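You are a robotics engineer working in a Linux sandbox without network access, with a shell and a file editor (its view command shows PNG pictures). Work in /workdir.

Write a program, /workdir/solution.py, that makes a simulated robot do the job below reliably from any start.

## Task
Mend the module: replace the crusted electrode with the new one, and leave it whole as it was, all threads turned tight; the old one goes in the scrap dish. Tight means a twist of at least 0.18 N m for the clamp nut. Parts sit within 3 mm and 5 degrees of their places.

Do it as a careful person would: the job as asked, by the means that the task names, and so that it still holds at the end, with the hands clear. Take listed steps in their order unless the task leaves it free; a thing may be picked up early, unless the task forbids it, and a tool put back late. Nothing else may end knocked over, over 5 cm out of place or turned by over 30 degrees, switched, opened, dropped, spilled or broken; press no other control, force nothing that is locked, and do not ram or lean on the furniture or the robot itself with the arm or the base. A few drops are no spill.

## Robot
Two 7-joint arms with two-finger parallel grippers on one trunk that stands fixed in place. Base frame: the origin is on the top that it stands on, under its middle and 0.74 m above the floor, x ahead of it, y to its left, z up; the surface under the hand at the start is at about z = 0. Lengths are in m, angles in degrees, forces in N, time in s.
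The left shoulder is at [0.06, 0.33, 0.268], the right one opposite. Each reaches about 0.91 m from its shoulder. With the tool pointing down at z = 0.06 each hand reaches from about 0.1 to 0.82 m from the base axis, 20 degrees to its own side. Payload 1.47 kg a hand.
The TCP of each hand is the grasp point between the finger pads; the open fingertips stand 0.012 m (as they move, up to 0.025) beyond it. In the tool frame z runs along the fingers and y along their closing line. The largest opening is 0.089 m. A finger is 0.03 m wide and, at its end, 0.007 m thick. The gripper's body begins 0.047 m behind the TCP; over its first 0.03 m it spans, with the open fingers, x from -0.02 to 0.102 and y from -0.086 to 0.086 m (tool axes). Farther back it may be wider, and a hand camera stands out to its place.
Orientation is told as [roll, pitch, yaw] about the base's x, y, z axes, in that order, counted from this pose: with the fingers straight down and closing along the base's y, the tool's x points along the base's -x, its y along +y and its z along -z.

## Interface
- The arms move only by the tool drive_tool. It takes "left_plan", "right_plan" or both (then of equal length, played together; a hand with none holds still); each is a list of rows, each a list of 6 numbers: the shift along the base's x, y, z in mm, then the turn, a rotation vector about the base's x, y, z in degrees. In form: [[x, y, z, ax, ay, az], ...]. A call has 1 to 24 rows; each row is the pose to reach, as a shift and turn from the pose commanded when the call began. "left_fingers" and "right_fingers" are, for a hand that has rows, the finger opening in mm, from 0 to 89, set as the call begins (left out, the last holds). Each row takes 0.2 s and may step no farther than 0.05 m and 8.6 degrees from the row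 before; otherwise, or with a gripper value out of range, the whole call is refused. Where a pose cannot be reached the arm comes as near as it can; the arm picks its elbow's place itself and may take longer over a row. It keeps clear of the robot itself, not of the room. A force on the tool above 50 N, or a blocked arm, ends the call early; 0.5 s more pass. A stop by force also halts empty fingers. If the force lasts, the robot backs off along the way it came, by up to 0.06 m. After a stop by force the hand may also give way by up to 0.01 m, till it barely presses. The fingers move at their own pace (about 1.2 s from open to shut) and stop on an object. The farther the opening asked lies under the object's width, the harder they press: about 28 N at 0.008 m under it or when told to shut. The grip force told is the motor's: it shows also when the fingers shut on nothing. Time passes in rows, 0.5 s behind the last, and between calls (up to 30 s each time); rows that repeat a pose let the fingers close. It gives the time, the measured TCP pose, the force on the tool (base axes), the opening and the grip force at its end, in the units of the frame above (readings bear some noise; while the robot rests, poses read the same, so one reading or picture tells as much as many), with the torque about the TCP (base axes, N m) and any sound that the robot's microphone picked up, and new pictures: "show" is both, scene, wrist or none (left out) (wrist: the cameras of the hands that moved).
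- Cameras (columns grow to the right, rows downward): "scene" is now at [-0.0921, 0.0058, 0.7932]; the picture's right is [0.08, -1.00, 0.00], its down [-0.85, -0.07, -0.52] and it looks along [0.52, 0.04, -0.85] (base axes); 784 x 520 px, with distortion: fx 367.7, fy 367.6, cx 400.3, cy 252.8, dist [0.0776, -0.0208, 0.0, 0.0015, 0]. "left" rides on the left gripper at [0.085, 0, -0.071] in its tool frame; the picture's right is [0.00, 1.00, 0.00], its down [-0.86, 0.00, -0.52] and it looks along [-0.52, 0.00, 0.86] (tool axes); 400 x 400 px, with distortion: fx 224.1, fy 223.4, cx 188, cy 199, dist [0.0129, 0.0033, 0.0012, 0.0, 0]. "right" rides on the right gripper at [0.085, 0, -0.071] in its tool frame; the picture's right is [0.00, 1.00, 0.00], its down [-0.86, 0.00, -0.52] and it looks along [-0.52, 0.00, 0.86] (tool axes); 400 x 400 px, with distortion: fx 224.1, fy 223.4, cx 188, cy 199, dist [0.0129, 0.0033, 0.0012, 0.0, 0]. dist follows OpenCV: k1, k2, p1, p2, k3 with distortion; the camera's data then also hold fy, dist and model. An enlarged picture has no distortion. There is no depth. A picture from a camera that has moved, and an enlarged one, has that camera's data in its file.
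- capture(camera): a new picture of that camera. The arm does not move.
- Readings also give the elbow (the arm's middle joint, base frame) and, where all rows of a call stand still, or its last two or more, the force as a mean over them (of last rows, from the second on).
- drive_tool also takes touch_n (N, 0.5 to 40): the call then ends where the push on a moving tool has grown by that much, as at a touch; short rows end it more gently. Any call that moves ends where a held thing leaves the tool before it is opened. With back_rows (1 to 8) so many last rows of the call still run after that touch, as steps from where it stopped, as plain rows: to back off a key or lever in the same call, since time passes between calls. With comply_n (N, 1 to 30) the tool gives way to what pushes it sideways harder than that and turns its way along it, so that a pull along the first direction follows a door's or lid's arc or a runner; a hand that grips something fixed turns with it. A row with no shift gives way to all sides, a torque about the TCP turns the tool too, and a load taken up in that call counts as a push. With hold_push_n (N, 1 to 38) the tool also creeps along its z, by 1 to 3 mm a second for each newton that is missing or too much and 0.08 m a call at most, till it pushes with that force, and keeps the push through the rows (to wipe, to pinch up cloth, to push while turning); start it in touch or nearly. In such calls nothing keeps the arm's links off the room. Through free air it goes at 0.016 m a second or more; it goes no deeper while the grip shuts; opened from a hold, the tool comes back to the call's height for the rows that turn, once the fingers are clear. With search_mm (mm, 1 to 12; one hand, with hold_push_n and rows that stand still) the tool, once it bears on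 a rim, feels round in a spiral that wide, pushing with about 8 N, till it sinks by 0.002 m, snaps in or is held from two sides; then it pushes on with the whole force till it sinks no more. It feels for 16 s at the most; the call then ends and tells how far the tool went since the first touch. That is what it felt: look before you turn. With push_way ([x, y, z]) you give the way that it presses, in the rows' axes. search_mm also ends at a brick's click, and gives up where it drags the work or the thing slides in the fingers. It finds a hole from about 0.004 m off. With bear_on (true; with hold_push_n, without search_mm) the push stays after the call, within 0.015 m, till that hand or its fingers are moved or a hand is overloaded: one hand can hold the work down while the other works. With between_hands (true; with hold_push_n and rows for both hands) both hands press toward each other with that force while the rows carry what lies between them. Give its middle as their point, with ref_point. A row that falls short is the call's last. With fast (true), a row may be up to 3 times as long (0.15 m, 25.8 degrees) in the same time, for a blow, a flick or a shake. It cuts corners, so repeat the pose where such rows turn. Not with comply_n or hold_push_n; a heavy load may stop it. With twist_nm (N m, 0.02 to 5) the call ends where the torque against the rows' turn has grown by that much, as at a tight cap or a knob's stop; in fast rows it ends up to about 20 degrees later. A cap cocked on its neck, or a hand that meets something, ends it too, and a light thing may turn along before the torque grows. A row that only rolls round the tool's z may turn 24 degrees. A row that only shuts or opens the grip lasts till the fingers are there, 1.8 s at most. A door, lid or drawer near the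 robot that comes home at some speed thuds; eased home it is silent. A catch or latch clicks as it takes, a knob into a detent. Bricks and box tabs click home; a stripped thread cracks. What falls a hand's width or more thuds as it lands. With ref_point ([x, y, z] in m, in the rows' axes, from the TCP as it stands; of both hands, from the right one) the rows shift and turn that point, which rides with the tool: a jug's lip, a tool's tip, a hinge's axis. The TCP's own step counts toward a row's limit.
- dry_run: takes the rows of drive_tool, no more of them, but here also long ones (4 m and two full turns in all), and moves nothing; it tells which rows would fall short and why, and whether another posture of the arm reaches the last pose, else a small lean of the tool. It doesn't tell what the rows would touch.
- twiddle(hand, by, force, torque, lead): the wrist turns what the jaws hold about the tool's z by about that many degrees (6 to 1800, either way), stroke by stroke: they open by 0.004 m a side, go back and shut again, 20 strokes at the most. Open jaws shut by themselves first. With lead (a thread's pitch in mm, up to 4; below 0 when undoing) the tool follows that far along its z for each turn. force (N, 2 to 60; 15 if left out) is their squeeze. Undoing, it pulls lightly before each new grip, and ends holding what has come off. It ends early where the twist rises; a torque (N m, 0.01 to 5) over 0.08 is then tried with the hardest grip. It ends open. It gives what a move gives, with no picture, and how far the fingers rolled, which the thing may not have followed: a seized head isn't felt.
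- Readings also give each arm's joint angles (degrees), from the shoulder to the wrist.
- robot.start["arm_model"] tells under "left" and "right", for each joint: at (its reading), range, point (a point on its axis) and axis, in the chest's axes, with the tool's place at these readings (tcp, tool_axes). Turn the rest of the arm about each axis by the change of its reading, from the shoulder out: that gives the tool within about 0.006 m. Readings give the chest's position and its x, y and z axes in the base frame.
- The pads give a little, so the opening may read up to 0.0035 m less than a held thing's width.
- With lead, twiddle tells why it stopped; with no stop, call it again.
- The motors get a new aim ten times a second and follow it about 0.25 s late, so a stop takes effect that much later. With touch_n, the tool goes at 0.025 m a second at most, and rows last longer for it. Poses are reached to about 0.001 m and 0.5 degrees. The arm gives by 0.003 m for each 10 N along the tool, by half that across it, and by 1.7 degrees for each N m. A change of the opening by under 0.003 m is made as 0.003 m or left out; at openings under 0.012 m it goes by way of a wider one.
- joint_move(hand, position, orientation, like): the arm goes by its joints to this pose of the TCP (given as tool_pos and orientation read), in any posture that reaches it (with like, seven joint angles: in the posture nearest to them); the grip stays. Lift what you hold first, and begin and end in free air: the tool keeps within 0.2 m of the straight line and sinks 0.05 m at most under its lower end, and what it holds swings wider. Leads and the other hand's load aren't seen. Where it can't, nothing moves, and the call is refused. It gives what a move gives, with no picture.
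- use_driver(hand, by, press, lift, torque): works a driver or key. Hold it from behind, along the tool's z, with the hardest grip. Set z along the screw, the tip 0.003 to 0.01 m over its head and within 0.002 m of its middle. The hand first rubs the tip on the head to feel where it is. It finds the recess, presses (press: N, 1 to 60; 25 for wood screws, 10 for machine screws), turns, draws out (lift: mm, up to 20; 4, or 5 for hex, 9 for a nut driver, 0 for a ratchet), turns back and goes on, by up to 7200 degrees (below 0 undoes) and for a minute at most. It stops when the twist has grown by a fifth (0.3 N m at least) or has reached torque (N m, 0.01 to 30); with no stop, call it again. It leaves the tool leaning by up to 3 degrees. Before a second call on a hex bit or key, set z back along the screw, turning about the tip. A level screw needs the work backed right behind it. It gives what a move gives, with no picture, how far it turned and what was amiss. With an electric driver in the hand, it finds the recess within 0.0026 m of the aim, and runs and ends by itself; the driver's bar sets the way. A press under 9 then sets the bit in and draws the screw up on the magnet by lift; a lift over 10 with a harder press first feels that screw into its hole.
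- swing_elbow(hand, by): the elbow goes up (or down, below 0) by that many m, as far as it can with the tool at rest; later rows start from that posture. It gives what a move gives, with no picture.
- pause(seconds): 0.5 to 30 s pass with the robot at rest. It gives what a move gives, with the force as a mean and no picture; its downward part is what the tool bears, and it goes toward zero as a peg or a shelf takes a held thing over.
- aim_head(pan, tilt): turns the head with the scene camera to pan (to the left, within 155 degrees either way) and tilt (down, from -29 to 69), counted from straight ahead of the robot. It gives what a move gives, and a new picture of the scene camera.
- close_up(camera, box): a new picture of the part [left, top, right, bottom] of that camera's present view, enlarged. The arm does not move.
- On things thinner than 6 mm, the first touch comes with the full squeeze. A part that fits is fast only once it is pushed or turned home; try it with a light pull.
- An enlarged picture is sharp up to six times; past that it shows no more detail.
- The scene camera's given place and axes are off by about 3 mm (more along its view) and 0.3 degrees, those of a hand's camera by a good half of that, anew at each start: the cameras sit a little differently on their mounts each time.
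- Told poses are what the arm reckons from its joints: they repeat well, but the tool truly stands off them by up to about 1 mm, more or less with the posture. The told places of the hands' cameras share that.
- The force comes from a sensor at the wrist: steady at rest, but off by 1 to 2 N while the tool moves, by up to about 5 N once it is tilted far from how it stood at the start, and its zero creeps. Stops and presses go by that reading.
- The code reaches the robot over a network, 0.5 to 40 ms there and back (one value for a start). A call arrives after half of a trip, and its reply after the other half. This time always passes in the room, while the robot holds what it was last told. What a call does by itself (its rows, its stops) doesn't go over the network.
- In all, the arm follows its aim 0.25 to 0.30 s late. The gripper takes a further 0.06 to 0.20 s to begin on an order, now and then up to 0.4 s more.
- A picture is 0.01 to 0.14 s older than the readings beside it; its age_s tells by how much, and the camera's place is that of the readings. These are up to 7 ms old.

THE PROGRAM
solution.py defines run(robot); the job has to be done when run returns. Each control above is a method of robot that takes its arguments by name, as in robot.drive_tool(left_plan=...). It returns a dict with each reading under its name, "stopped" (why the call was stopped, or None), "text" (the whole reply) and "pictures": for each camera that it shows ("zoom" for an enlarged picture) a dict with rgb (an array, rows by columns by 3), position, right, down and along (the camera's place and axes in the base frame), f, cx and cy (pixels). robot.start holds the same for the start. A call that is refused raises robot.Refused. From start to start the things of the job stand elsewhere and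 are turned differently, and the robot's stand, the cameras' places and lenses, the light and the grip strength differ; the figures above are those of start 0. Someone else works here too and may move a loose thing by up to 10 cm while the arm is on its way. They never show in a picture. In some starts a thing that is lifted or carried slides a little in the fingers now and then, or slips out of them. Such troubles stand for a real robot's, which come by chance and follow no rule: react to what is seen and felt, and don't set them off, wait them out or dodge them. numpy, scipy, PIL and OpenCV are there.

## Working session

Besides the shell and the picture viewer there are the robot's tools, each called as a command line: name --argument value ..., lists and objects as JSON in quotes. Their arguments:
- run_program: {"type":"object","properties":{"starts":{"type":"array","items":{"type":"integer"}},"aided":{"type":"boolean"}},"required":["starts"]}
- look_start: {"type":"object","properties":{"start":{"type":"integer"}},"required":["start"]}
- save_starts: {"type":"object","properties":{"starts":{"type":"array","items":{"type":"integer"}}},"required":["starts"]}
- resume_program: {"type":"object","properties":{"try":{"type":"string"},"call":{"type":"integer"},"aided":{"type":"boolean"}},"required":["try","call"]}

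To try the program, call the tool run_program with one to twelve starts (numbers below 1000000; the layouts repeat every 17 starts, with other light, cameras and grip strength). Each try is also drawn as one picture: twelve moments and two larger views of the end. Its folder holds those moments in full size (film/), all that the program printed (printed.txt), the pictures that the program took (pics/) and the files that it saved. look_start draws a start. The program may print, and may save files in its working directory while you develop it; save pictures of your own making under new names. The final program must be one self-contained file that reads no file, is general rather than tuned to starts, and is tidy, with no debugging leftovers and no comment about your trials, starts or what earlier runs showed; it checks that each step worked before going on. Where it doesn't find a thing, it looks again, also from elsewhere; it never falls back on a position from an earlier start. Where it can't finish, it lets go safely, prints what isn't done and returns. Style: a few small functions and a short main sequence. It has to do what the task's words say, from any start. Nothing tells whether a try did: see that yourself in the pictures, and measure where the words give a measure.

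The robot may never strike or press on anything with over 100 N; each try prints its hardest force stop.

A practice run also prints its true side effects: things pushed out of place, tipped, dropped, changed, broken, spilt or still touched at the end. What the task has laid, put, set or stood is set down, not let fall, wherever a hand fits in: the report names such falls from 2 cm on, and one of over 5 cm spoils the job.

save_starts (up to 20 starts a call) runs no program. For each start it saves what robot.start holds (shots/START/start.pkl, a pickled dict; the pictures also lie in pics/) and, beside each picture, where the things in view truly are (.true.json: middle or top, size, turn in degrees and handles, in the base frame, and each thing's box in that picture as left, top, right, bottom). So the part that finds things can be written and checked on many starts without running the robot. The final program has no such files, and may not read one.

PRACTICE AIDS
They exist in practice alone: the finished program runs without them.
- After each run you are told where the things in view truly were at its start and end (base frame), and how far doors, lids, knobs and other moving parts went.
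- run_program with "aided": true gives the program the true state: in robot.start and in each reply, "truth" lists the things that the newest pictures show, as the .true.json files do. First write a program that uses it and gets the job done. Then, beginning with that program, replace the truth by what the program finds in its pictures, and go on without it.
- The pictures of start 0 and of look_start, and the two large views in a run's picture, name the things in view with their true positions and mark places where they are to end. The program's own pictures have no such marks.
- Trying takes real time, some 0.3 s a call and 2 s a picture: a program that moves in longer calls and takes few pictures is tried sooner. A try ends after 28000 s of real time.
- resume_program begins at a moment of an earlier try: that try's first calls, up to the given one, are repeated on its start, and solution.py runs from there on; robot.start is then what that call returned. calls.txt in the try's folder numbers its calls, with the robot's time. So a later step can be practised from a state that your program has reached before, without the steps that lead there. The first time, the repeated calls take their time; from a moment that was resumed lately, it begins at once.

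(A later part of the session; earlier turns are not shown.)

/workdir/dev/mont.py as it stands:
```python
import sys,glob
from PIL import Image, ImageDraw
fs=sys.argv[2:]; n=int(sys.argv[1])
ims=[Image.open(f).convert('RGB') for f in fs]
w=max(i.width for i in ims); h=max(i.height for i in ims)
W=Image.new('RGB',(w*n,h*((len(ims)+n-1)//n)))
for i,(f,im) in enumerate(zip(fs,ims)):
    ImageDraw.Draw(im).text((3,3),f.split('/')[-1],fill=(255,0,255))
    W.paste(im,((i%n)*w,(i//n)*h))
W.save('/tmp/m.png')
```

run_program --starts '[200,201,202,203,204,205,206,207,208,209,211,212]' --aided true

```text
start 200: the program crashed; ended at 422 s after 155 calls; force stops 0; side effects: none; picture: runs/020_start200/film.png
truly, at the start (base frame, m): electrode module middle [0.534, 0.06, 0.061], turned 168.0 degrees; sodium electrode middle [0.589, 0.048, 0.076], turned 168.0 degrees; new electrode middle [0.854, 0.133, 0.023], turned 51.0 degrees; chloride electrode middle [0.534, 0.06, 0.076], turned 168.0 degrees; calcium electrode middle [0.507, 0.066, 0.076], turned 168.0 degrees; reference electrode middle [0.479, 0.072, 0.076], turned 168.0 degrees; clamp bar middle [0.534, 0.06, 0.105], turned 168.0 degrees; clamp nut middle [0.62, 0.041, 0.119], turned 168.0 degrees; clamp nut middle [0.448, 0.079, 0.119], turned 168.0 degrees; electrode cover middle [0.534, 0.06, 0.1], turned 168.0 degrees; crusted electrode middle [0.561, 0.054, 0.076], turned 168.0 degrees; dish top [0.282, 0.16, 0.004], turned -94.0 degrees; module leaflet middle [0.574, -0.183, 0.133], turned 177.0 degrees; scrap dish middle [0.282, 0.16, 0.013], turned -94.0 degrees
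truly, at the end (base frame, m): electrode module middle [0.534, 0.06, 0.061], turned 168.0 degrees; sodium electrode middle [0.589, 0.048, 0.076], turned 168.0 degrees; new electrode middle [0.854, 0.133, 0.023], turned 51.0 degrees; chloride electrode middle [0.534, 0.06, 0.076], turned 168.0 degrees; calcium electrode middle [0.507, 0.066, 0.076], turned 168.0 degrees; reference electrode middle [0.479, 0.072, 0.076], turned 168.0 degrees; clamp bar middle [0.534, 0.06, 0.105], turned 168.0 degrees; clamp nut middle [0.62, 0.041, 0.119], turned 168.0 degrees; clamp nut middle [0.448, 0.079, 0.119], turned 168.0 degrees; electrode cover middle [0.534, 0.06, 0.1], turned 168.0 degrees; crusted electrode middle [0.561, 0.054, 0.076], turned 168.0 degrees; dish top [0.282, 0.16, 0.004], turned -94.0 degrees; module leaflet middle [0.574, -0.183, 0.133], turned 177.0 degrees; scrap dish middle [0.282, 0.16, 0.013], turned -94.0 degrees
 118.9 SETBACK the module is not where it is looked for
 216.3 SETBACK the module is not where it is looked for
 313.5 SETBACK the module is not where it is looked for
 408.8 SETBACK the module is not where it is looked for
Traceback (most recent call last):
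  File "solution.py", line 1189, in run
    attempt(bench, survey); attempt(bench, calibrate)
                            ~~~~~~~^^^^^^^^^^^^^^^^^^
  File "solution.py", line 1125, in attempt
    return step(bench, *arguments)
  File "solution.py", line 812, in calibrate
    look_at_module(bench, arm)
    ~~~~~~~~~~~~~~^^^^^^^^^^^^
  File "solution.py", line 805, in look_at_module
    return look_over(bench, arm, bench.module, lambda: best_pose(
  File "solution.py", line 799, in look_over
    raise Setback(f"the {part.name} is not where it is looked for")
<run_path>.Setback: the module is not where it is looked for

start 201: the program ran to its end; ended at 312 s after 161 calls; force stops 0; side effects: em cover is still touched; picture: runs/020_start201/film.png
truly, at the start (base frame, m): electrode module middle [0.475, 0.149, 0.061], turned -156.0 degrees; sodium electrode middle [0.526, 0.172, 0.076], turned -156.0 degrees; new electrode middle [0.849, -0.05, 0.023], turned -171.0 degrees; chloride electrode middle [0.475, 0.149, 0.076], turned -156.0 degrees; calcium electrode middle [0.45, 0.137, 0.076], turned -156.0 degrees; reference electrode middle [0.424, 0.126, 0.076], turned -156.0 degrees; clamp bar middle [0.475, 0.149, 0.105], turned -156.0 degrees; clamp nut middle [0.555, 0.185, 0.119], turned -156.0 degrees; clamp nut middle [0.395, 0.113, 0.119], turned -156.0 degrees; electrode cover middle [0.475, 0.149, 0.1], turned -156.0 degrees; crusted electrode middle [0.501, 0.16, 0.076], turned -156.0 degrees; dish top [0.161, 0.047, 0.004], turned 174.0 degrees; module leaflet middle [0.445, -0.264, 0.133], turned -162.0 degrees; scrap dish middle [0.161, 0.047, 0.013], turned 174.0 degrees
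truly, at the end (base frame, m): electrode module middle [0.475, 0.149, 0.061], turned -156.0 degrees; sodium electrode middle [0.526, 0.172, 0.076], turned -156.0 degrees; new electrode middle [0.849, -0.05, 0.023], turned -171.0 degrees; chloride electrode middle [0.475, 0.149, 0.076], turned -156.0 degrees; calcium electrode middle [0.45, 0.137, 0.076], turned -156.0 degrees; reference electrode middle [0.424, 0.126, 0.076], turned -156.0 degrees; clamp bar middle [0.475, 0.149, 0.105], turned -156.0 degrees; clamp nut middle [0.555, 0.185, 0.119], turned -156.0 degrees; clamp nut middle [0.395, 0.113, 0.119], turned -156.0 degrees; electrode cover middle [0.475, 0.149, 0.231], turned -156.0 degrees; crusted electrode middle [0.501, 0.16, 0.076], turned -156.0 degrees; dish top [0.161, 0.047, 0.004], turned 174.0 degrees; module leaflet middle [0.445, -0.264, 0.133], turned -162.0 degrees; scrap dish middle [0.161, 0.047, 0.013], turned 174.0 degrees

start 202: the simulator could not run this start; take another

start 203: the program ran to its end; ended at 405 s after 214 calls; force stops 0; side effects: em cover is still touched; picture: runs/020_start203/film.png
truly, at the start (base frame, m): electrode module middle [0.463, -0.09, 0.061], turned 8.0 degrees; sodium electrode middle [0.407, -0.097, 0.076], turned 8.0 degrees; new electrode middle [0.116, -0.159, 0.023], turned -14.0 degrees; chloride electrode middle [0.463, -0.09, 0.076], turned 8.0 degrees; calcium electrode middle [0.491, -0.086, 0.076], turned 8.0 degrees; reference electrode middle [0.518, -0.082, 0.076], turned 8.0 degrees; clamp bar middle [0.463, -0.09, 0.105], turned 8.0 degrees; clamp nut middle [0.376, -0.102, 0.119], turned 8.0 degrees; clamp nut middle [0.55, -0.078, 0.119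], turned 8.0 degrees; electrode cover middle [0.463, -0.09, 0.1], turned 8.0 degrees; crusted electrode middle [0.435, -0.094, 0.076], turned 8.0 degrees; dish top [0.677, 0.073, 0.004], turned -32.0 degrees; module leaflet middle [0.343, 0.15, 0.133], turned 13.0 degrees; scrap dish middle [0.677, 0.073, 0.013], turned -32.0 degrees
truly, at the end (base frame, m): electrode module middle [0.463, -0.089, 0.061], turned 8.0 degrees; sodium electrode middle [0.407, -0.097, 0.076], turned 8.0 degrees; new electrode middle [0.116, -0.159, 0.023], turned -14.0 degrees; chloride electrode middle [0.463, -0.089, 0.076], turned 8.0 degrees; calcium electrode middle [0.49, -0.086, 0.076], turned 8.0 degrees; reference electrode middle [0.518, -0.082, 0.076], turned 8.0 degrees; clamp bar middle [0.463, -0.089, 0.105], turned 8.0 degrees; clamp nut middle [0.376, -0.101, 0.119], turned 8.0 degrees; clamp nut middle [0.55, -0.077, 0.119], turned 8.0 degrees; electrode cover middle [0.462, -0.09, 0.232], turned 7.0 degrees; crusted electrode middle [0.435, -0.093, 0.076], turned 8.0 degrees; dish top [0.677, 0.073, 0.004], turned -32.0 degrees; module leaflet middle [0.341, 0.169, 0.133], turned 18.0 degrees; scrap dish middle [0.677, 0.073, 0.013], turned -32.0 degrees
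 162.7 SETBACK slid

start 204: the program ran to its end; ended at 360 s after 165 calls; force stops 0; side effects: em cover is still touched; picture: runs/020_start204/film.png
truly, at the start (base frame, m): electrode module middle [0.478, -0.039, 0.061], turned 167.0 degrees; sodium electrode middle [0.533, -0.051, 0.076], turned 167.0 degrees; new electrode middle [0.732, 0.094, 0.023], turned -27.0 degrees; chloride electrode middle [0.478, -0.039, 0.076], turned 167.0 degrees; calcium electrode middle [0.451, -0.033, 0.076], turned 167.0 degrees; reference electrode middle [0.424, -0.027, 0.076], turned 167.0 degrees; clamp bar middle [0.478, -0.039, 0.105], turned 167.0 degrees; clamp nut middle [0.564, -0.058, 0.119], turned 167.0 degrees; clamp nut middle [0.392, -0.02, 0.119], turned 167.0 degrees; electrode cover middle [0.478, -0.039, 0.1], turned 167.0 degrees; crusted electrode middle [0.506, -0.045, 0.076], turned 167.0 degrees; dish top [0.226, -0.074, 0.004], turned 142.0 degrees; module leaflet middle [0.558, -0.283, 0.133], turned -166.0 degrees; scrap dish middle [0.226, -0.074, 0.013], turned 142.0 degrees
truly, at the end (base frame, m): electrode module middle [0.478, -0.039, 0.061], turned 167.0 degrees; sodium electrode middle [0.532, -0.051, 0.076], turned 167.0 degrees; new electrode middle [0.732, 0.094, 0.023], turned -27.0 degrees; chloride electrode middle [0.478, -0.039, 0.076], turned 167.0 degrees; calcium electrode middle [0.45, -0.032, 0.076], turned 167.0 degrees; reference electrode middle [0.423, -0.026, 0.076], turned 167.0 degrees; clamp bar middle [0.478, -0.039, 0.105], turned 167.0 degrees; clamp nut middle [0.564, -0.058, 0.119], turned 167.0 degrees; clamp nut middle [0.392, -0.019, 0.119], turned 167.0 degrees;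 electrode cover middle [0.478, -0.039, 0.231], turned 167.0 degrees; crusted electrode middle [0.505, -0.045, 0.076], turned 167.0 degrees; dish top [0.226, -0.074, 0.004], turned 142.0 degrees; module leaflet middle [0.558, -0.283, 0.133], turned -166.0 degrees; scrap dish middle [0.226, -0.074, 0.013], turned 142.0 degrees

start 205: the program ran to its end; ended at 317 s after 168 calls; force stops 0; side effects: em cover is still touched; picture: runs/020_start205/film.png
truly, at the start (base frame, m): electrode module middle [0.6, -0.156, 0.061], turned 110.0 degrees; sodium electrode middle [0.62, -0.208, 0.076], turned 110.0 degrees; new electrode middle [0.609, -0.346, 0.023], turned 44.0 degrees; chloride electrode middle [0.6, -0.156, 0.076], turned 110.0 degrees; calcium electrode middle [0.591, -0.129, 0.076], turned 110.0 degrees; reference electrode middle [0.581, -0.103, 0.076], turned 110.0 degrees; clamp bar middle [0.6, -0.155, 0.105], turned 110.0 degrees; clamp nut middle [0.631, -0.238, 0.119], turned 110.0 degrees; clamp nut middle [0.57, -0.073, 0.119], turned 110.0 degrees; electrode cover middle [0.6, -0.156, 0.1], turned 110.0 degrees; crusted electrode middle [0.61, -0.182, 0.076], turned 110.0 degrees; dish top [0.556, 0.083, 0.004], turned -12.0 degrees; module leaflet middle [0.416, -0.205, 0.133], turned 92.0 degrees; scrap dish middle [0.556, 0.083, 0.013], turned -12.0 degrees
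truly, at the end (base frame, m): electrode module middle [0.6, -0.156, 0.061], turned 110.0 degrees; sodium electrode middle [0.62, -0.208, 0.076], turned 110.0 degrees; new electrode middle [0.609, -0.346, 0.023], turned 44.0 degrees; chloride electrode middle [0.601, -0.155, 0.076], turned 110.0 degrees; calcium electrode middle [0.591, -0.129, 0.076], turned 110.0 degrees; reference electrode middle [0.581, -0.103, 0.076], turned 110.0 degrees; clamp bar middle [0.6, -0.156, 0.105], turned 110.0 degrees; clamp nut middle [0.631, -0.238, 0.119], turned 110.0 degrees; clamp nut middle [0.57, -0.073, 0.119], turned 110.0 degrees; electrode cover middle [0.599, -0.156, 0.23], turned 110.0 degrees; crusted electrode middle [0.61, -0.182, 0.076], turned 110.0 degrees; dish top [0.556, 0.083, 0.004], turned -12.0 degrees; module leaflet middle [0.416, -0.205, 0.133], turned 92.0 degrees; scrap dish middle [0.556, 0.083, 0.013], turned -12.0 degrees

start 206: the program ran to its end; ended at 397 s after 189 calls; force stops 0; side effects: em cover on the floor; picture: runs/020_start206/film.png
truly, at the start (base frame, m): electrode module middle [0.342, 0.414, 0.061], turned 166.0 degrees; sodium electrode middle [0.396, 0.4, 0.076], turned 166.0 degrees; new electrode middle [0.518, 0.438, 0.023], turned -36.0 degrees; chloride electrode middle [0.342, 0.414, 0.076], turned 166.0 degrees; calcium electrode middle [0.314, 0.421, 0.076], turned 166.0 degrees; reference electrode middle [0.287, 0.427, 0.076], turned 166.0 degrees; clamp bar middle [0.342, 0.414, 0.105], turned 166.0 degrees; clamp nut middle [0.427, 0.392, 0.119], turned 166.0 degrees; clamp nut middle [0.256, 0.435, 0.119], turned 166.0 degrees; electrode cover middle [0.342, 0.414, 0.1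], turned 166.0 degrees; crusted electrode middle [0.369, 0.407, 0.076], turned 166.0 degrees; dish top [0.259, 0.161, 0.004], turned -178.0 degrees; module leaflet middle [0.521, 0.004, 0.133], turned -138.0 degrees; scrap dish middle [0.259, 0.161, 0.013], turned -178.0 degrees
truly, at the end (base frame, m): electrode module middle [0.342, 0.414, 0.061], turned 166.0 degrees; sodium electrode middle [0.396, 0.4, 0.076], turned 166.0 degrees; new electrode middle [0.518, 0.438, 0.023], turned -36.0 degrees; chloride electrode middle [0.342, 0.414, 0.076], turned 166.0 degrees; calcium electrode middle [0.314, 0.421, 0.076], turned 166.0 degrees; reference electrode middle [0.287, 0.427, 0.076], turned 166.0 degrees; clamp bar middle [0.342, 0.414, 0.105], turned 166.0 degrees; clamp nut middle [0.427, 0.392, 0.119], turned 166.0 degrees; clamp nut middle [0.256, 0.435, 0.119], turned 166.0 degrees; electrode cover middle [-0.41, 0.744, -0.712], turned -93.0 degrees; crusted electrode middle [0.369, 0.407, 0.076], turned 166.0 degrees; dish top [0.259, 0.161, 0.004], turned -178.0 degrees
 127.3 SETBACK slid
 310.2 SETBACK slid
 387.5 SETBACK slid
 393.6 SETBACK the cover slipped out of the fingers

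start 207: the program ran to its end; ended at 354 s after 191 calls; force stops 0; side effects: em cover is still touched; picture: runs/020_start207/film.png
truly, at the start (base frame, m): electrode module middle [0.585, -0.004, 0.061], turned 148.0 degrees; sodium electrode middle [0.632, -0.034, 0.076], turned 148.0 degrees; new electrode middle [0.745, 0.125, 0.023], turned -98.0 degrees; chloride electrode middle [0.585, -0.004, 0.076], turned 148.0 degrees; calcium electrode middle [0.561, 0.011, 0.076], turned 148.0 degrees; reference electrode middle [0.538, 0.026, 0.076], turned 148.0 degrees; clamp bar middle [0.585, -0.004, 0.105], turned 148.0 degrees; clamp nut middle [0.659, -0.051, 0.119], turned 148.0 degrees; clamp nut middle [0.51, 0.043, 0.119], turned 148.0 degrees; electrode cover middle [0.585, -0.004, 0.1], turned 148.0 degrees; crusted electrode middle [0.608, -0.019, 0.076], turned 148.0 degrees; dish top [0.295, 0.094, 0.004], turned -69.0 degrees; module leaflet middle [0.546, -0.279, 0.133], turned -169.0 degrees; scrap dish middle [0.295, 0.094, 0.013], turned -69.0 degrees
truly, at the end (base frame, m): electrode module middle [0.585, -0.004, 0.061], turned 148.0 degrees; sodium electrode middle [0.632, -0.033, 0.076], turned 148.0 degrees; new electrode middle [0.745, 0.125, 0.023], turned -98.0 degrees; chloride electrode middle [0.585, -0.003, 0.076], turned 148.0 degrees; calcium electrode middle [0.561, 0.012, 0.076], turned 148.0 degrees; reference electrode middle [0.538, 0.026, 0.076], turned 148.0 degrees; clamp bar middle [0.585, -0.004, 0.105], turned 148.0 degrees; clamp nut middle [0.659, -0.051, 0.119], turned 148.0 degrees; clamp nut middle [0.51, 0.043, 0.119], turned 148.0 degrees; electrode cover middle [0.584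, -0.004, 0.231], turned 148.0 degrees; crusted electrode middle [0.608, -0.018, 0.076], turned 148.0 degrees; dish top [0.295, 0.094, 0.004], turned -69.0 degrees; module leaflet middle [0.546, -0.279, 0.133], turned -169.0 degrees; scrap dish middle [0.295, 0.094, 0.013], turned -69.0 degrees
 225.8 SETBACK slid

start 208: the program ran to its end; ended at 319 s after 169 calls; force stops 0; side effects: em cover is still touched; picture: runs/020_start208/film.png
truly, at the start (base frame, m): electrode module middle [0.209, 0.074, 0.061], turned -142.0 degrees; sodium electrode middle [0.253, 0.108, 0.076], turned -142.0 degrees; new electrode middle [0.189, 0.37, 0.023], turned -36.0 degrees; chloride electrode middle [0.209, 0.074, 0.076], turned -142.0 degrees; calcium electrode middle [0.187, 0.057, 0.076], turned -142.0 degrees; reference electrode middle [0.164, 0.04, 0.076], turned -142.0 degrees; clamp bar middle [0.209, 0.074, 0.105], turned -142.0 degrees; clamp nut middle [0.279, 0.128, 0.119], turned -142.0 degrees; clamp nut middle [0.139, 0.02, 0.119], turned -142.0 degrees; electrode cover middle [0.209, 0.074, 0.1], turned -142.0 degrees; crusted electrode middle [0.231, 0.091, 0.076], turned -142.0 degrees; dish top [0.202, -0.192, 0.004], turned -83.0 degrees; module leaflet middle [0.497, 0.09, 0.133], turned -82.0 degrees
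truly, at the end (base frame, m): electrode module middle [0.209, 0.074, 0.061], turned -142.0 degrees; sodium electrode middle [0.253, 0.109, 0.076], turned -142.0 degrees; new electrode middle [0.189, 0.37, 0.023], turned -36.0 degrees; chloride electrode middle [0.209, 0.075, 0.076], turned -142.0 degrees; calcium electrode middle [0.186, 0.057, 0.076], turned -142.0 degrees; reference electrode middle [0.164, 0.04, 0.076], turned -142.0 degrees; clamp bar middle [0.209, 0.074, 0.105], turned -142.0 degrees; clamp nut middle [0.279, 0.128, 0.119], turned -142.0 degrees; clamp nut middle [0.139, 0.02, 0.119], turned -142.0 degrees; electrode cover middle [0.21, 0.075, 0.231], turned -142.0 degrees; crusted electrode middle [0.231, 0.092, 0.076], turned -142.0 degrees; dish top [0.202, -0.192, 0.004], turned -83.0 degrees; module leaflet middle [0.497, 0.09, 0.133], turned -82.0 degrees; scrap dish middle [0.202, -0.192, 0.013], turned -83.0 degrees; black electrode plate middle [0.29, -0.427, 0.038], turned -90.0 degrees

start 209: the program ran to its end; ended at 465 s after 220 calls; force stops 0; side effects: em cover is still touched; picture: runs/020_start209/film.png
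truly, at the start (base frame, m): electrode module middle [0.387, 0.332, 0.061], turned -152.0 degrees; sodium electrode middle [0.436, 0.358, 0.076], turned -152.0 degrees; new electrode middle [0.221, 0.503, 0.023], turned -107.0 degrees; chloride electrode middle [0.387, 0.332, 0.076], turned -152.0 degrees; calcium electrode middle [0.362, 0.319, 0.076], turned -152.0 degrees; reference electrode middle [0.337, 0.306, 0.076], turned -152.0 degrees; clamp bar middle [0.387, 0.332, 0.105], turned -152.0 degrees; clamp nut middle [0.465, 0.373, 0.119], turned -152.0 degrees; clamp nut middle [0.309, 0.291, 0.119], turned -152.0 degrees; electrode cover middle [0.387, 0.332, 0.1], turned -152.0 degrees; crusted electrode middle [0.412, 0.345, 0.076], turned -152.0 degrees; dish top [0.168, 0.116, 0.004], turned 168.0 degrees; module leaflet middle [0.413, -0.001, 0.133], turned -129.0 degrees; scrap dish middle [0.168, 0.116, 0.013], turned 168.0 degrees
truly, at the end (base frame, m): electrode module middle [0.387, 0.332, 0.061], turned -152.0 degrees; sodium electrode middle [0.436, 0.358, 0.076], turned -152.0 degrees; new electrode middle [0.221, 0.503, 0.023], turned -107.0 degrees; chloride electrode middle [0.387, 0.332, 0.076], turned -152.0 degrees; calcium electrode middle [0.362, 0.319, 0.076], turned -152.0 degrees; reference electrode middle [0.337, 0.306, 0.076], turned -152.0 degrees; clamp bar middle [0.387, 0.332, 0.105], turned -152.0 degrees; clamp nut middle [0.465, 0.373, 0.119], turned -152.0 degrees; clamp nut middle [0.309, 0.291, 0.119], turned -152.0 degrees; electrode cover middle [0.386, 0.332, 0.231], turned -153.0 degrees; crusted electrode middle [0.411, 0.345, 0.076], turned -152.0 degrees; dish top [0.168, 0.116, 0.004], turned 168.0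 degrees; module leaflet middle [0.413, -0.001, 0.133], turned -129.0 degrees; scrap dish middle [0.168, 0.116, 0.013], turned 168.0 degrees
 171.9 SETBACK slid
 386.2 SETBACK slid

start 211: the program ran to its end; ended at 230 s after 124 calls; force stops 0; side effects: none; picture: runs/020_start211/film.png
truly, at the start (base frame, m): electrode module middle [0.457, 0.087, 0.061], turned 171.0 degrees; sodium electrode middle [0.512, 0.078, 0.076], turned 171.0 degrees; new electrode middle [0.741, 0.162, 0.023], turned -174.0 degrees; chloride electrode middle [0.457, 0.087, 0.076], turned 171.0 degrees; calcium electrode middle [0.429, 0.091, 0.076], turned 171.0 degrees; reference electrode middle [0.401, 0.096, 0.076], turned 171.0 degrees; clamp bar middle [0.457, 0.087, 0.105], turned 171.0 degrees; clamp nut middle [0.544, 0.073, 0.119], turned 171.0 degrees; clamp nut middle [0.37, 0.101, 0.119], turned 171.0 degrees; electrode cover middle [0.457, 0.087, 0.1], turned 171.0 degrees; crusted electrode middle [0.484, 0.083, 0.076], turned 171.0 degrees; dish top [0.161, 0.083, 0.004], turned 163.0 degrees; module leaflet middle [0.418, -0.18, 0.133], turned 161.0 degrees; scrap dish middle [0.161, 0.083, 0.013], turned 163.0 degrees
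truly, at the end (base frame, m): electrode module middle [0.456, 0.087, 0.061], turned 171.0 degrees; sodium electrode middle [0.511, 0.079, 0.076], turned 171.0 degrees; new electrode middle [0.741, 0.162, 0.023], turned -174.0 degrees; chloride electrode middle [0.456, 0.087, 0.076], turned 171.0 degrees; calcium electrode middle [0.428, 0.092, 0.076], turned 171.0 degrees; reference electrode middle [0.401, 0.096, 0.076], turned 171.0 degrees; clamp bar middle [0.456, 0.087, 0.105], turned 171.0 degrees; clamp nut middle [0.543, 0.073, 0.119], turned 171.0 degrees; clamp nut middle [0.369, 0.101, 0.119], turned 171.0 degrees; electrode cover middle [0.456, 0.087, 0.101], turned 171.0 degrees; crusted electrode middle [0.484, 0.083, 0.076], turned 171.0 degrees; dish top [0.161, 0.083, 0.004], turned 163.0 degrees; module leaflet middle [0.418, -0.18, 0.133], turned 161.0 degrees
  63.9 SETBACK the cover slipped out of the fingers
 110.5 SETBACK the cover is nowhere to be seen
 166.2 SETBACK the cover is nowhere to be seen
 220.1 SETBACK the cover is nowhere to be seen
 226.4 SETBACK the cover is nowhere to be seen

start 212: the program ran to its end; ended at 333 s after 176 calls; force stops 0; side effects: em cover is still touched; picture: runs/020_start212/film.png
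truly, at the start (base frame, m): electrode module middle [0.276, 0.19, 0.061], turned -157.0 degrees; sodium electrode middle [0.328, 0.212, 0.076], turned -157.0 degrees; new electrode middle [0.336, 0.394, 0.023], turned -100.0 degrees; chloride electrode middle [0.276, 0.19, 0.076], turned -157.0 degrees; calcium electrode middle [0.251, 0.179, 0.076], turned -157.0 degrees; reference electrode middle [0.225, 0.168, 0.076], turned -157.0 degrees; clamp bar middle [0.276, 0.19, 0.105], turned -157.0 degrees; clamp nut middle [0.357, 0.224, 0.119], turned -157.0 degrees; clamp nut middle [0.196, 0.155, 0.119], turned -157.0 degrees; electrode cover middle [0.276, 0.19, 0.1], turned -157.0 degrees; crusted electrode middle [0.302, 0.201, 0.076], turned -157.0 degrees; dish top [0.144, -0.028, 0.004], turned -158.0 degrees; module leaflet middle [0.466, -0.047, 0.133], turned -146.0 degrees; scrap dish middle [0.144, -0.028, 0.013], turned -158.0 degrees
truly, at the end (base frame, m): electrode module middle [0.275, 0.19, 0.061], turned -157.0 degrees; sodium electrode middle [0.327, 0.213, 0.076], turned -157.0 degrees; new electrode middle [0.336, 0.394, 0.023], turned -100.0 degrees; chloride electrode middle [0.275, 0.19, 0.076], turned -157.0 degrees; calcium electrode middle [0.25, 0.179, 0.076], turned -157.0 degrees; reference electrode middle [0.224, 0.168, 0.076], turned -157.0 degrees; clamp bar middle [0.275, 0.19, 0.105], turned -157.0 degrees; clamp nut middle [0.356, 0.225, 0.119], turned -157.0 degrees; clamp nut middle [0.195, 0.155, 0.119], turned -157.0 degrees; electrode cover middle [0.56, 0.331, 0.056], turned -80.0 degrees; crusted electrode middle [0.301, 0.201, 0.076], turned -157.0 degrees; dish top [0.144, -0.028, 0.004], turned -158.0 degrees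; module leaflet middle [0.466, -0.047, 0.133], turned -146.0 degrees
  94.2 SETBACK the cover slipped out of the fingers
 226.0 SETBACK slid
 318.3 SETBACK slid
 332.8 SETBACK the cover finds no rest there
```

```bash
cd /workdir; for k in A B C; do echo $k; grep -h "TRIAL $k" runs/020_*/log.txt | cut -c16-110 | awk '{print}' | sed 's/  */ /g' | cut -d'(' -f1 | paste - - ; done
```

```text
A
True [ 0.4 -0.2 -0.3] [1.3, 1.3, 1.3] 2s 	True [ 0.9 0.4 -0.1] [1.6, 1.6, 1.6] 2s 
True [ 0.8 -1. -0.1] [2.0, 2.0, 2.0] 2s 	True [-1. -0.7 -0.3] [2.1, 2.1, 2.1] 2s 
True [-0.2 -0.2 0.4] [1.6, 1.6, 1.6] 2s 	True [-0.6 0.8 0.2] [1.6, 1.6, 1.6] 2s 
True [-0.2 0.3 0.2] [1.2, 1.2, 1.2] 2s 	True [-0.2 -0. 0.4] [1.3, 1.3, 1.3] 2s 
True [ 0.6 -0.1 -0.5] [5.0, 1.4, 1.4] 10s 	True [-0.3 -0.9 -0.1] [1.3, 1.3, 1.3] 2s 
True [0.6 0.6 0.4] [1.0, 1.0, 1.0] 2s 	True [ 0.8 -0.8 0.1] [1.3, 1.3, 1.3] 2s 
True [0.5 0.3 0.5] [1.8, 1.8, 1.8] 2s 	True [ 0.2 -0.4 -0.1] [1.6, 1.6, 1.6] 2s 
True [-0.7 0.8 0. ] [2.2, 2.2, 2.2] 2s 	True [-0.6 0.3 -0.4] [2.2, 2.2, 2.2] 2s 
False [-0.6 -0.4 0.1] [4.8, 4.6, 4.4] 14s 	True [-1. -0.3 0.2] [1.3, 1.3, 1.3] 2s 
True [-0.5 -0.8 0.6] [1.3, 1.3, 1.3] 2s 	True [ 0.5 -0.4 0.2] [1.3, 1.3, 1.3] 2s 
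True [ 0.1 -0.4 -0.4] [1.1, 1.1, 1.1] 2s 	True [ 0.7 -0.4 -0.4] [1.3, 1.3, 1.3] 2s 
True [ 0.9 -0.6 -0.1] [1.4, 1.4, 1.4] 2s 	True [ 0.1 -0.3 0. ] [1.2, 1.2, 1.2] 2s 
True [-0.7 -0.2 0. ] [1.5, 1.5, 1.5] 2s 	True [ 0.4 -0.8 -0.2] [1.5, 1.5, 1.5] 2s 
True [-0.6 0.6 -0.2] [1.6, 1.6, 1.6] 2s 	True [1. 0. 0.3] [1.4, 1.4, 1.4] 2s 
True [ 0. -0.5 -0.3] [1.3, 1.3, 1.3] 2s 	True [-0.8 -0.5 0.2] [1.4, 1.4, 1.4] 2s 
True [-0.2 0.4 -0.4] [5.6, 1.2, 1.2] 20s 	True [-0.3 0.4 -0.3] [5.8, 1.8, 1.8] 8s 
True [-0.2 -0.4 -0.2] [1.9, 1.9, 1.9] 2s 	True [-0.7 -0.6 -0.1] [1.7, 1.7, 1.7] 2s 
B
True [-0.2 -0.5 -0.2] [1.4, 1.4] 2s 	True [-0.6 -0. 0.5] [1.4, 1.4] 2s 
True [ 0.9 0.6 -0.2] [1.5, 1.5] 2s 	True [-0.4 0.2 -0.2] [2.2, 2.2] 2s 
False [ 0.3 0.2 -0.5] [9.8, 7.2, 7.4, 7.3] 18s 	True [-0.1 1. -0.4] [4.1, 1.3, 1.3] 7s 
True [-0.8 0.9 0. ] [1.4, 1.4] 2s 	True [ 0.7 0.8 -0.5] [3.7, 1.1, 1.1] 8s 
True [-0.3 0.5 0.2] [1.1, 1.1] 2s 	True [ 0.1 -0.1 0.1] [1.0, 1.0] 2s 
True [0.2 0.6 0.6] [5.5, 0.8, 0.8] 7s 	True [ 0.6 -0.9 0.4] [1.3, 1.3] 2s 
True [-0.6 -0.4 -0.3] [1.6, 1.6] 2s 	True [ 0.8 0.1 -0.2] [1.7, 1.7] 2s 
True [-0.1 0.6 -0.5] [5.6, 1.8, 1.8] 7s 	True [-0.6 -0.5 -0.6] [5.9, 1.5, 1.5] 7s 
True [-0.9 0.2 -0.5] [5.5, 1.0, 1.0] 7s 	True [ 0. -0.5 0.6] [4.6, 1.1, 1.1] 7s 
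False [-0.7 -0.9 -0.4] [6.4, 6.1, 6.1, 6.1] 18s 	True [-0.2 -0.5 -0.5] [1.3, 1.3] 2s 
True [-0.4 0.9 0.5] [1.7, 1.7] 2s 	True [ 0.7 0.6 -0.5] [7.8, 1.5, 1.5] 7s 
True [-0.1 -0.1 -0.3] [2.0, 2.0] 2s 	True [-0.7 0.9 -0.5] [3.3, 1.4, 1.4] 7s 
True [-0.3 -1. -0.4] [1.4, 1.4] 2s 	True [ 0.6 0.7 -0.6] [1.5, 1.5] 2s 
True [-0. -0.6 -0.6] [1.1, 1.1] 2s 	True [ 0.3 -0.3 -0.4] [1.4, 1.4] 2s 
True [ 0.6 0.2 -0.3] [5.2, 1.1, 1.1] 7s 	True [-0.6 -0.5 -0.3] [1.9, 1.9] 2s 
True [-0.4 -0.5 -0. ] [1.5, 1.5] 2s 	True [0.8 0.8 0.4] [1.7, 1.7] 2s 
False [-1. 0.9 0.4] [4.7, 4.3, 4.3, 4.2] 18s 	True [-0.8 0. -0.4] [2.0, 2.0] 2s 
C
True [ 0.7 0.9 -0.5] [3.6, 3.0, 1.4, 1.4] 8s 	True [ 0.6 -0.9 0.2] [3.7, 3.5, 1.4, 1.4] 8s 
True [-0.7 -0.6 0.2] [4.0, 3.9, 1.9, 1.9] 8s 	True [-0.5 0.3 0.2] [4.1, 3.5, 1.4, 1.4] 8s 
True [ 0.4 -0.3 0.5] [3.5, 3.3, 1.4, 1.4] 8s 	True [0.4 0.2 0.2] [3.6, 3.4, 1.2, 1.2] 8s 
True [-0. -0.2 0. ] [3.5, 3.4, 1.6, 1.6] 8s 	True [-0.6 0.1 -0.3] [3.0, 2.8, 1.4, 1.4] 9s 
True [0.9 0.5 0.3] [3.1, 2.5, 0.6, 0.6] 8s 	True [-0.6 -0.6 0.2] [3.2, 3.1, 1.1, 1.1] 8s 
True [-0.2 -0.8 -0.2] [3.1, 2.6, 1.0, 1.0] 8s 	True [0.3 0. 0. ] [2.9, 2.2, 0.9, 0.9] 8s 
True [-0.3 -0.8 -0.3] [4.2, 3.3, 1.5, 1.5] 8s 	True [0.2 0.2 0.4] [3.8, 3.2, 1.6, 1.6] 8s 
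True [ 0.1 0.6 -0.2] [4.3, 4.0, 2.3, 2.3] 8s 	True [-0.2 0.2 -0.4] [4.7, 3.2, 1.8, 1.8] 8s 
True [-0.9 0.2 0.2] [3.0, 2.5, 1.2, 1.2] 8s 	True [0.8 0.8 0.3] [3.6, 3.3, 1.2, 1.2] 8s 
True [-0.9 -0.1 0.2] [3.1, 2.9, 1.3, 1.3] 8s 	True [-0.7 0.1 0.4] [3.3, 2.9, 1.1, 1.1] 8s 
True [ 0.5 -0.7 0.4] [3.4, 3.3, 1.4, 1.4] 8s 	True [ 0.5 -0. -0.2] [4.0, 3.5, 1.3, 1.3] 8s 
True [ 0.4 -0.8 -0.3] [3.0, 2.8, 1.0, 1.0] 8s 	True [ 0.4 -1. 0.1] [3.7, 3.0, 1.0, 1.0] 8s 
True [0.6 0.1 0.1] [3.4, 3.1, 1.1, 1.1] 8s 	True [-0.9 -0.1 0. ] [3.9, 3.7, 1.7, 1.7] 8s 
True [-1. -0.3 0.1] [3.3, 3.2, 1.2, 1.2] 8s 	True [ 0.4 -0.6 0.4] [4.0, 3.5, 1.8, 1.8] 8s 
True [ 0.4 -0.8 -0.5] [3.9, 3.9, 1.5, 1.5] 8s 	True [-0.2 -0.4 -0.3] [3.2, 2.7, 1.3, 1.3] 8s 
True [-0.5 0.3 0.5] [4.3, 4.1, 2.3, 2.3] 8s 	True [-1. -0. 0.2] [3.9, 3.8, 1.8, 1.8] 8s 
```

```bash
cd /workdir && for s in 206 211 212; do echo == $s; grep -v settle runs/020_start$s/log.txt | grep -B5 -A3 -E "slipped|no rest" | cut -c1-190; done; echo; sed -n 5,16p runs/020_start200/log.txt | cut -c1-160; grep -h -B1 "SETBACK slid" runs/020_*/log.txt | grep hold | cut -c1-120
```

```text
== 206
 385.2 travel left [0.0]
 387.5 locate module [0.73 1.   1.  ] 0.91 (0.1 0.7 0.0 | 0.0 -0.0 -0.0) truth err -0.4 -0.1 yaw -0.2 z 0.061 tilt 0
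 387.5 hold cover [0.28 0.1  0.09] (2.4 0.1 0.0 | 0.0 -0.0 -0.0) (-0.7 -0.0 -0.2 | -0.1 -0.2 -0.1)
 387.5 SETBACK slid
 387.5 travel left [0.0]
 393.6 SETBACK the cover slipped out of the fingers
 393.6 travel left [0.0]
 396.6 {'name': 'electrode cover', 'centre': [-0.41, 0.744, -0.712], 'size': [0.22, 0.056, 0.11], 'yaw': -93.0, 'tilt': 90, 'foot_top_z': [-0.74, -0.684]}
== 211
  55.5 locate module [0.79 0.94 1.   1.  ] 0.93 (0.0 -0.0 -0.0 | 0.0 0.0 0.1) truth err -0.4 0.2 yaw -0.1 z 0.061 tilt 0
  56.5 locate module [0.82 0.9  1.   1.  ] 0.93 (-0.1 0.0 -0.0 | 0.0 0.0 -0.0) truth err -0.5 0.2 yaw -0.2 z 0.061 tilt 0
  59.8 at grip (-0.2 -0.0 0.6 | -0.0 -0.2 -0.1)
  61.4 gap cover 0.014 28.4 [-0.1 -0.4 -0.2]
  61.4 hold cover [0.56 0.54 0.64] (0.2 0.1 -0.0 | 0.0 -0.0 0.0) (0.3 0.0 0.6 | 0.0 0.2 0.0)
  63.9 SETBACK the cover slipped out of the fingers
  67.2 travel left [0.0]
  68.2 locate cover [0.28 0.14 0.14] 0.19 (0.3 -2.9 0.0 | -0.0 0.0 1.5) truth err 0.7 -2.0 yaw 1.1 z 0.101 tilt 0
  68.2 hunt cover []
== 212
  83.5 locate cover [0.96 0.87 0.92] 0.92 (0.4 -0.1 -0.0 | 0.0 -0.0 0.2) truth err -0.1 -0.2 yaw 0.0 z 0.055 tilt 0
  86.2 locate cover [0.9  0.79 0.93] 0.87 (0.1 -0.5 -0.0 | 0.0 -0.0 -0.0) truth err -0.0 -0.6 yaw -0.0 z 0.055 tilt 0
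  89.6 at grip (0.0 0.3 0.1 | -0.1 0.1 0.0)
  91.2 gap cover 0.0141 27.8 [-0.3  0.5  0.3]
  91.2 hold cover [0.64 0.49 0.71] (0.2 0.4 -0.0 | -0.0 -0.0 -0.0) (-0.1 0.0 0.1 | -0.2 0.1 0.0)
  94.2 SETBACK the cover slipped out of the fingers
  97.6 travel left [0.0]
  98.4 locate cover [0.9  0.89 0.75] 0.85 (5.1 1.6 -0.0 | 0.0 -0.0 -1.6) truth err 0.3 -0.0 yaw -0.5 z 0.055 tilt 0
 101.3 locate cover [0.94 0.83 0.86] 0.88 (0.1 -0.2 -0.0 | -0.0 -0.0 0.0) truth err 0.3 -0.2 yaw -0.4 z 0.055 tilt 0
--
 318.3 locate module [0.77 1.   1.  ] 0.92 (-0.4 0.1 0.0 | 0.0 0.0 0.0) truth err 0.5 0.2 yaw 0.3 z 0.061 tilt 0
 318.3 hold cover [0.32 0.14 0.26] (2.5 0.1 -0.0 | 0.0 0.0 0.5) (0.2 0.3 -0.6 | -0.2 -0.0 -0.0)
 318.3 SETBACK slid
 318.3 travel left [0.0]
 332.8 set_down cover True (-0.2 0.7 10.4 | -0.1 -0.1 -0.4)
 332.8 SETBACK the cover finds no rest there

  13.7 travel left [0.0]
  34.4 locate module [0.09 0.05 0.12 0.98] 0.31 (0.6 -1.5 -0.0 | -0.0 -0.0 3.4) truth err 2.7 3.5 yaw 3.3 z 0.061 tilt 0
  34.4 hunt module []
  34.4 travel left [0.0]
  38.9 travel right [0.0]
  39.8 hunt module ['0.86 0.536 0.065', '0.75 0.534 0.060', '0.53 0.535 0.060']
  39.8 travel left [0.0]
  54.8 locate module [0.11 0.2  0.07 0.21] 0.15 (-0.2 -0.8 -0.0 | -0.0 -0.0 2.6) truth err 2.0 4.2 yaw 2.5 z 0.061 tilt 0
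  54.8 hunt module []
  54.8 travel left [0.0]
  59.5 travel right [0.0]
  60.3 hunt module ['0.85 0.536 0.065', '0.76 0.534 0.061', '0.52 0.535 0.060']
 162.7 hold cover [0.36 0.22 0.31] (2.7 0.2 0.0 | -0.0 -0.0 0.1) (-0.6 0.3 -0.0 | 0.0 -0.1 -0.3)
 127.3 hold cover [0.49 0.16 0.33] (1.7 0.5 0.0 | 0.0 -0.0 0.1) (-0.2 -1.0 -0.3 | 0.5 0.0 -0.1)
 310.2 hold cover [0.4  0.17 0.25] (2.6 -0.3 -0.0 | -0.0 -0.0 -0.6) (-0.3 0.2 -0.2 | -0.2 0.2 -0.0)
 387.5 hold cover [0.28 0.1  0.09] (2.4 0.1 0.0 | 0.0 -0.0 -0.0) (-0.7 -0.0 -0.2 | -0.1 -0.2 -0.1)
 225.8 hold cover [0.54 0.52 0.51] (-1.2 0.8 0.0 | -0.0 0.0 -0.0) (0.3 -0.4 0.3 | 0.1 0.3 0.3)
 171.9 hold cover [0.42 0.18 0.19] (2.6 -0.3 0.0 | 0.0 -0.0 -0.5) (0.0 0.6 0.1 | -0.1 0.0 0.0)
 386.2 hold cover [0.56 0.5  0.62] (2.1 0.2 -0.0 | 0.0 -0.0 0.2) (-0.1 0.1 0.5 | 0.0 0.1 0.0)
 226.0 hold cover [0.48 0.18 0.17] (2.5 0.2 -0.0 | 0.0 -0.0 0.3) (-0.9 -0.7 -0.1 | 0.3 0.2 0.0)
 318.3 hold cover [0.32 0.14 0.26] (2.5 0.1 -0.0 | 0.0 0.0 0.5) (0.2 0.3 -0.6 | -0.2 -0.0 -0.0)
```

```bash
cd /workdir && tail -14 runs/020_start206/calls.txt; ls runs/020_start206/pics | grep png | tail -4; ls runs/020_start206/film; ls runs/020_start200/pics | grep png | head -12; grep -E "travel" runs/020_start203/log.txt | grep -v "\[0.0\]"; python3 dev/mont.py 4 runs/020_start200/pics/011_left.png runs/020_start200/pics/00[78]_*.png $(ls runs/020_start206/pics/*left.png | tail -3)
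```

```text
176 371.2 s drive_tool
177 376.6 s drive_tool
178 381.9 s drive_tool
179 383.3 s drive_tool
180 385.2 s drive_tool
181 387.5 s joint_move
182 387.5 s capture
183 389.0 s joint_move
184 390.2 s joint_move
185 392.0 s joint_move
186 393.6 s joint_move
187 394.6 s aim_head
188 396.6 s joint_move
189 396.6 s capture
205_left.png
218_left.png
223_scene.png
225_left.png
00_0s.png
01_38s.png
02_58s.png
03_82s.png
04_103s.png
05_130s.png
06_155s.png
07_196s.png
08_233s.png
09_293s.png
10_345s.png
11_397s.png
000_left.png
000_right.png
000_scene.png
007_scene.png
008_left.png
009_right.png
012_left.png
016_scene.png
017_left.png
018_right.png
021_left.png
025_scene.png
  34.7 travel left [0.01]
  65.9 travel left [7.71, 7.74, 0.59, 0.09]
 106.6 travel left [19.69, 19.72, 11.42, 0.09]
 162.7 travel left [20.24, 20.27, 11.56, 0.09]
 200.7 travel left [19.19, 19.22, 11.71, 0.09]Traceback (most recent call last):
  File "/workdir/dev/mont.py", line 4, in <module>
    ims=[Image.open(f).convert('RGB') for f in fs]
         ~~~~~~~~~~^^^
    fp = builtins.open(filename, "rb")
FileNotFoundError: [Errno 2] No such file or directory: 'runs/020_start200/pics/011_left.png'
```

View /workdir/runs/020_start206/film.png

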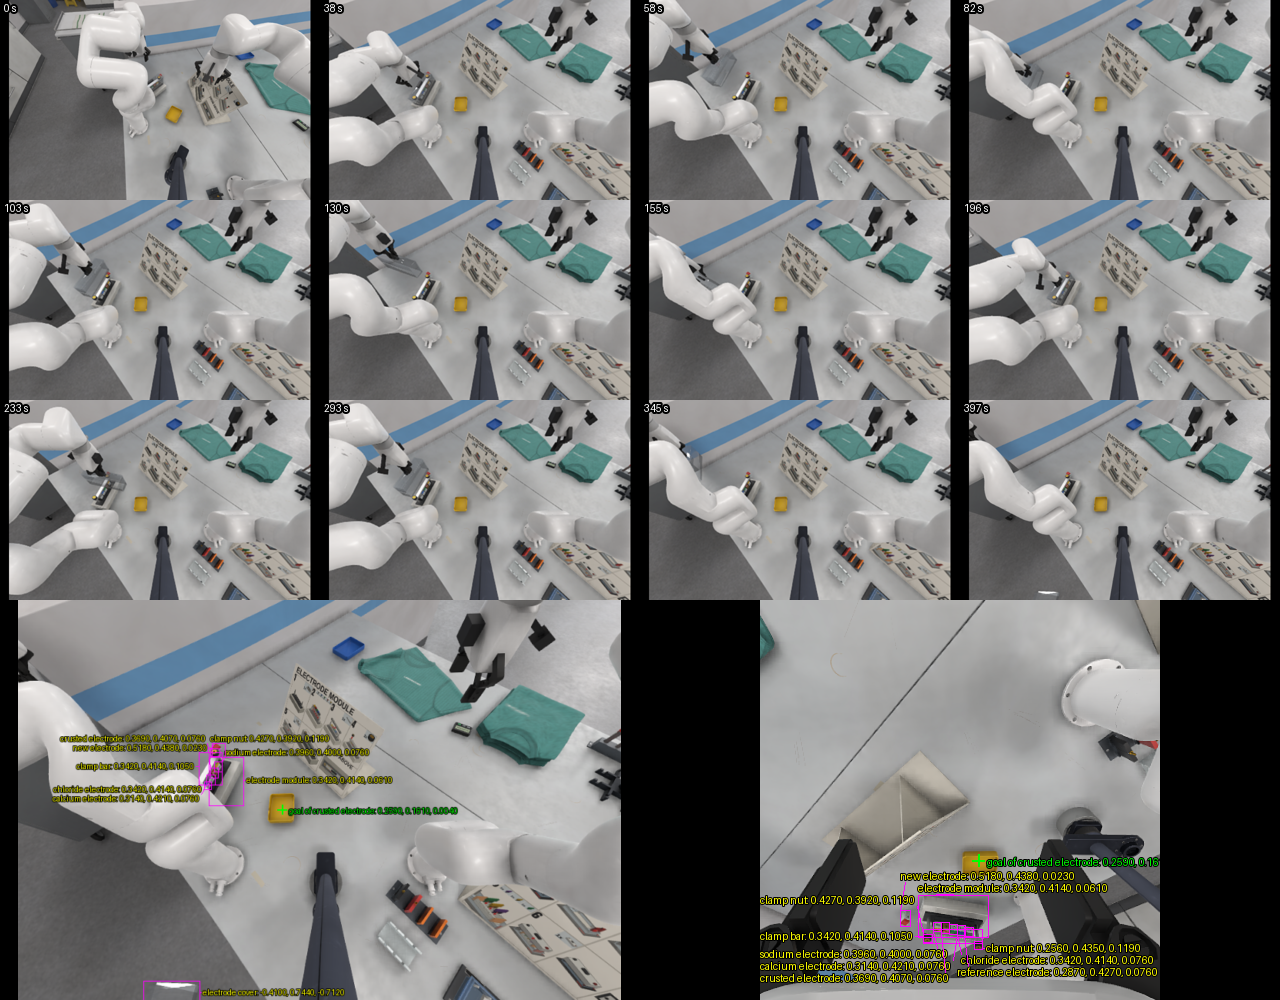

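```bash
cd /workdir && a=($(ls runs/020_start206/pics/*left.png | tail -4)); b=($(ls runs/020_start212/pics/*left.png | tail -3)); python3 dev/mont.py 4 ${a[0]} ${a[1]} ${a[2]} runs/020_start200/pics/012_left.png ${b[0]} ${b[1]} ${b[2]} runs/020_start200/pics/021_left.png; echo ${a[@]} ${b[@]}
```

```text
runs/020_start206/pics/199_left.png runs/020_start206/pics/205_left.png runs/020_start206/pics/218_left.png runs/020_start206/pics/225_left.png runs/020_start212/pics/185_left.png runs/020_start212/pics/194_left.png runs/020_start212/pics/203_left.png
```

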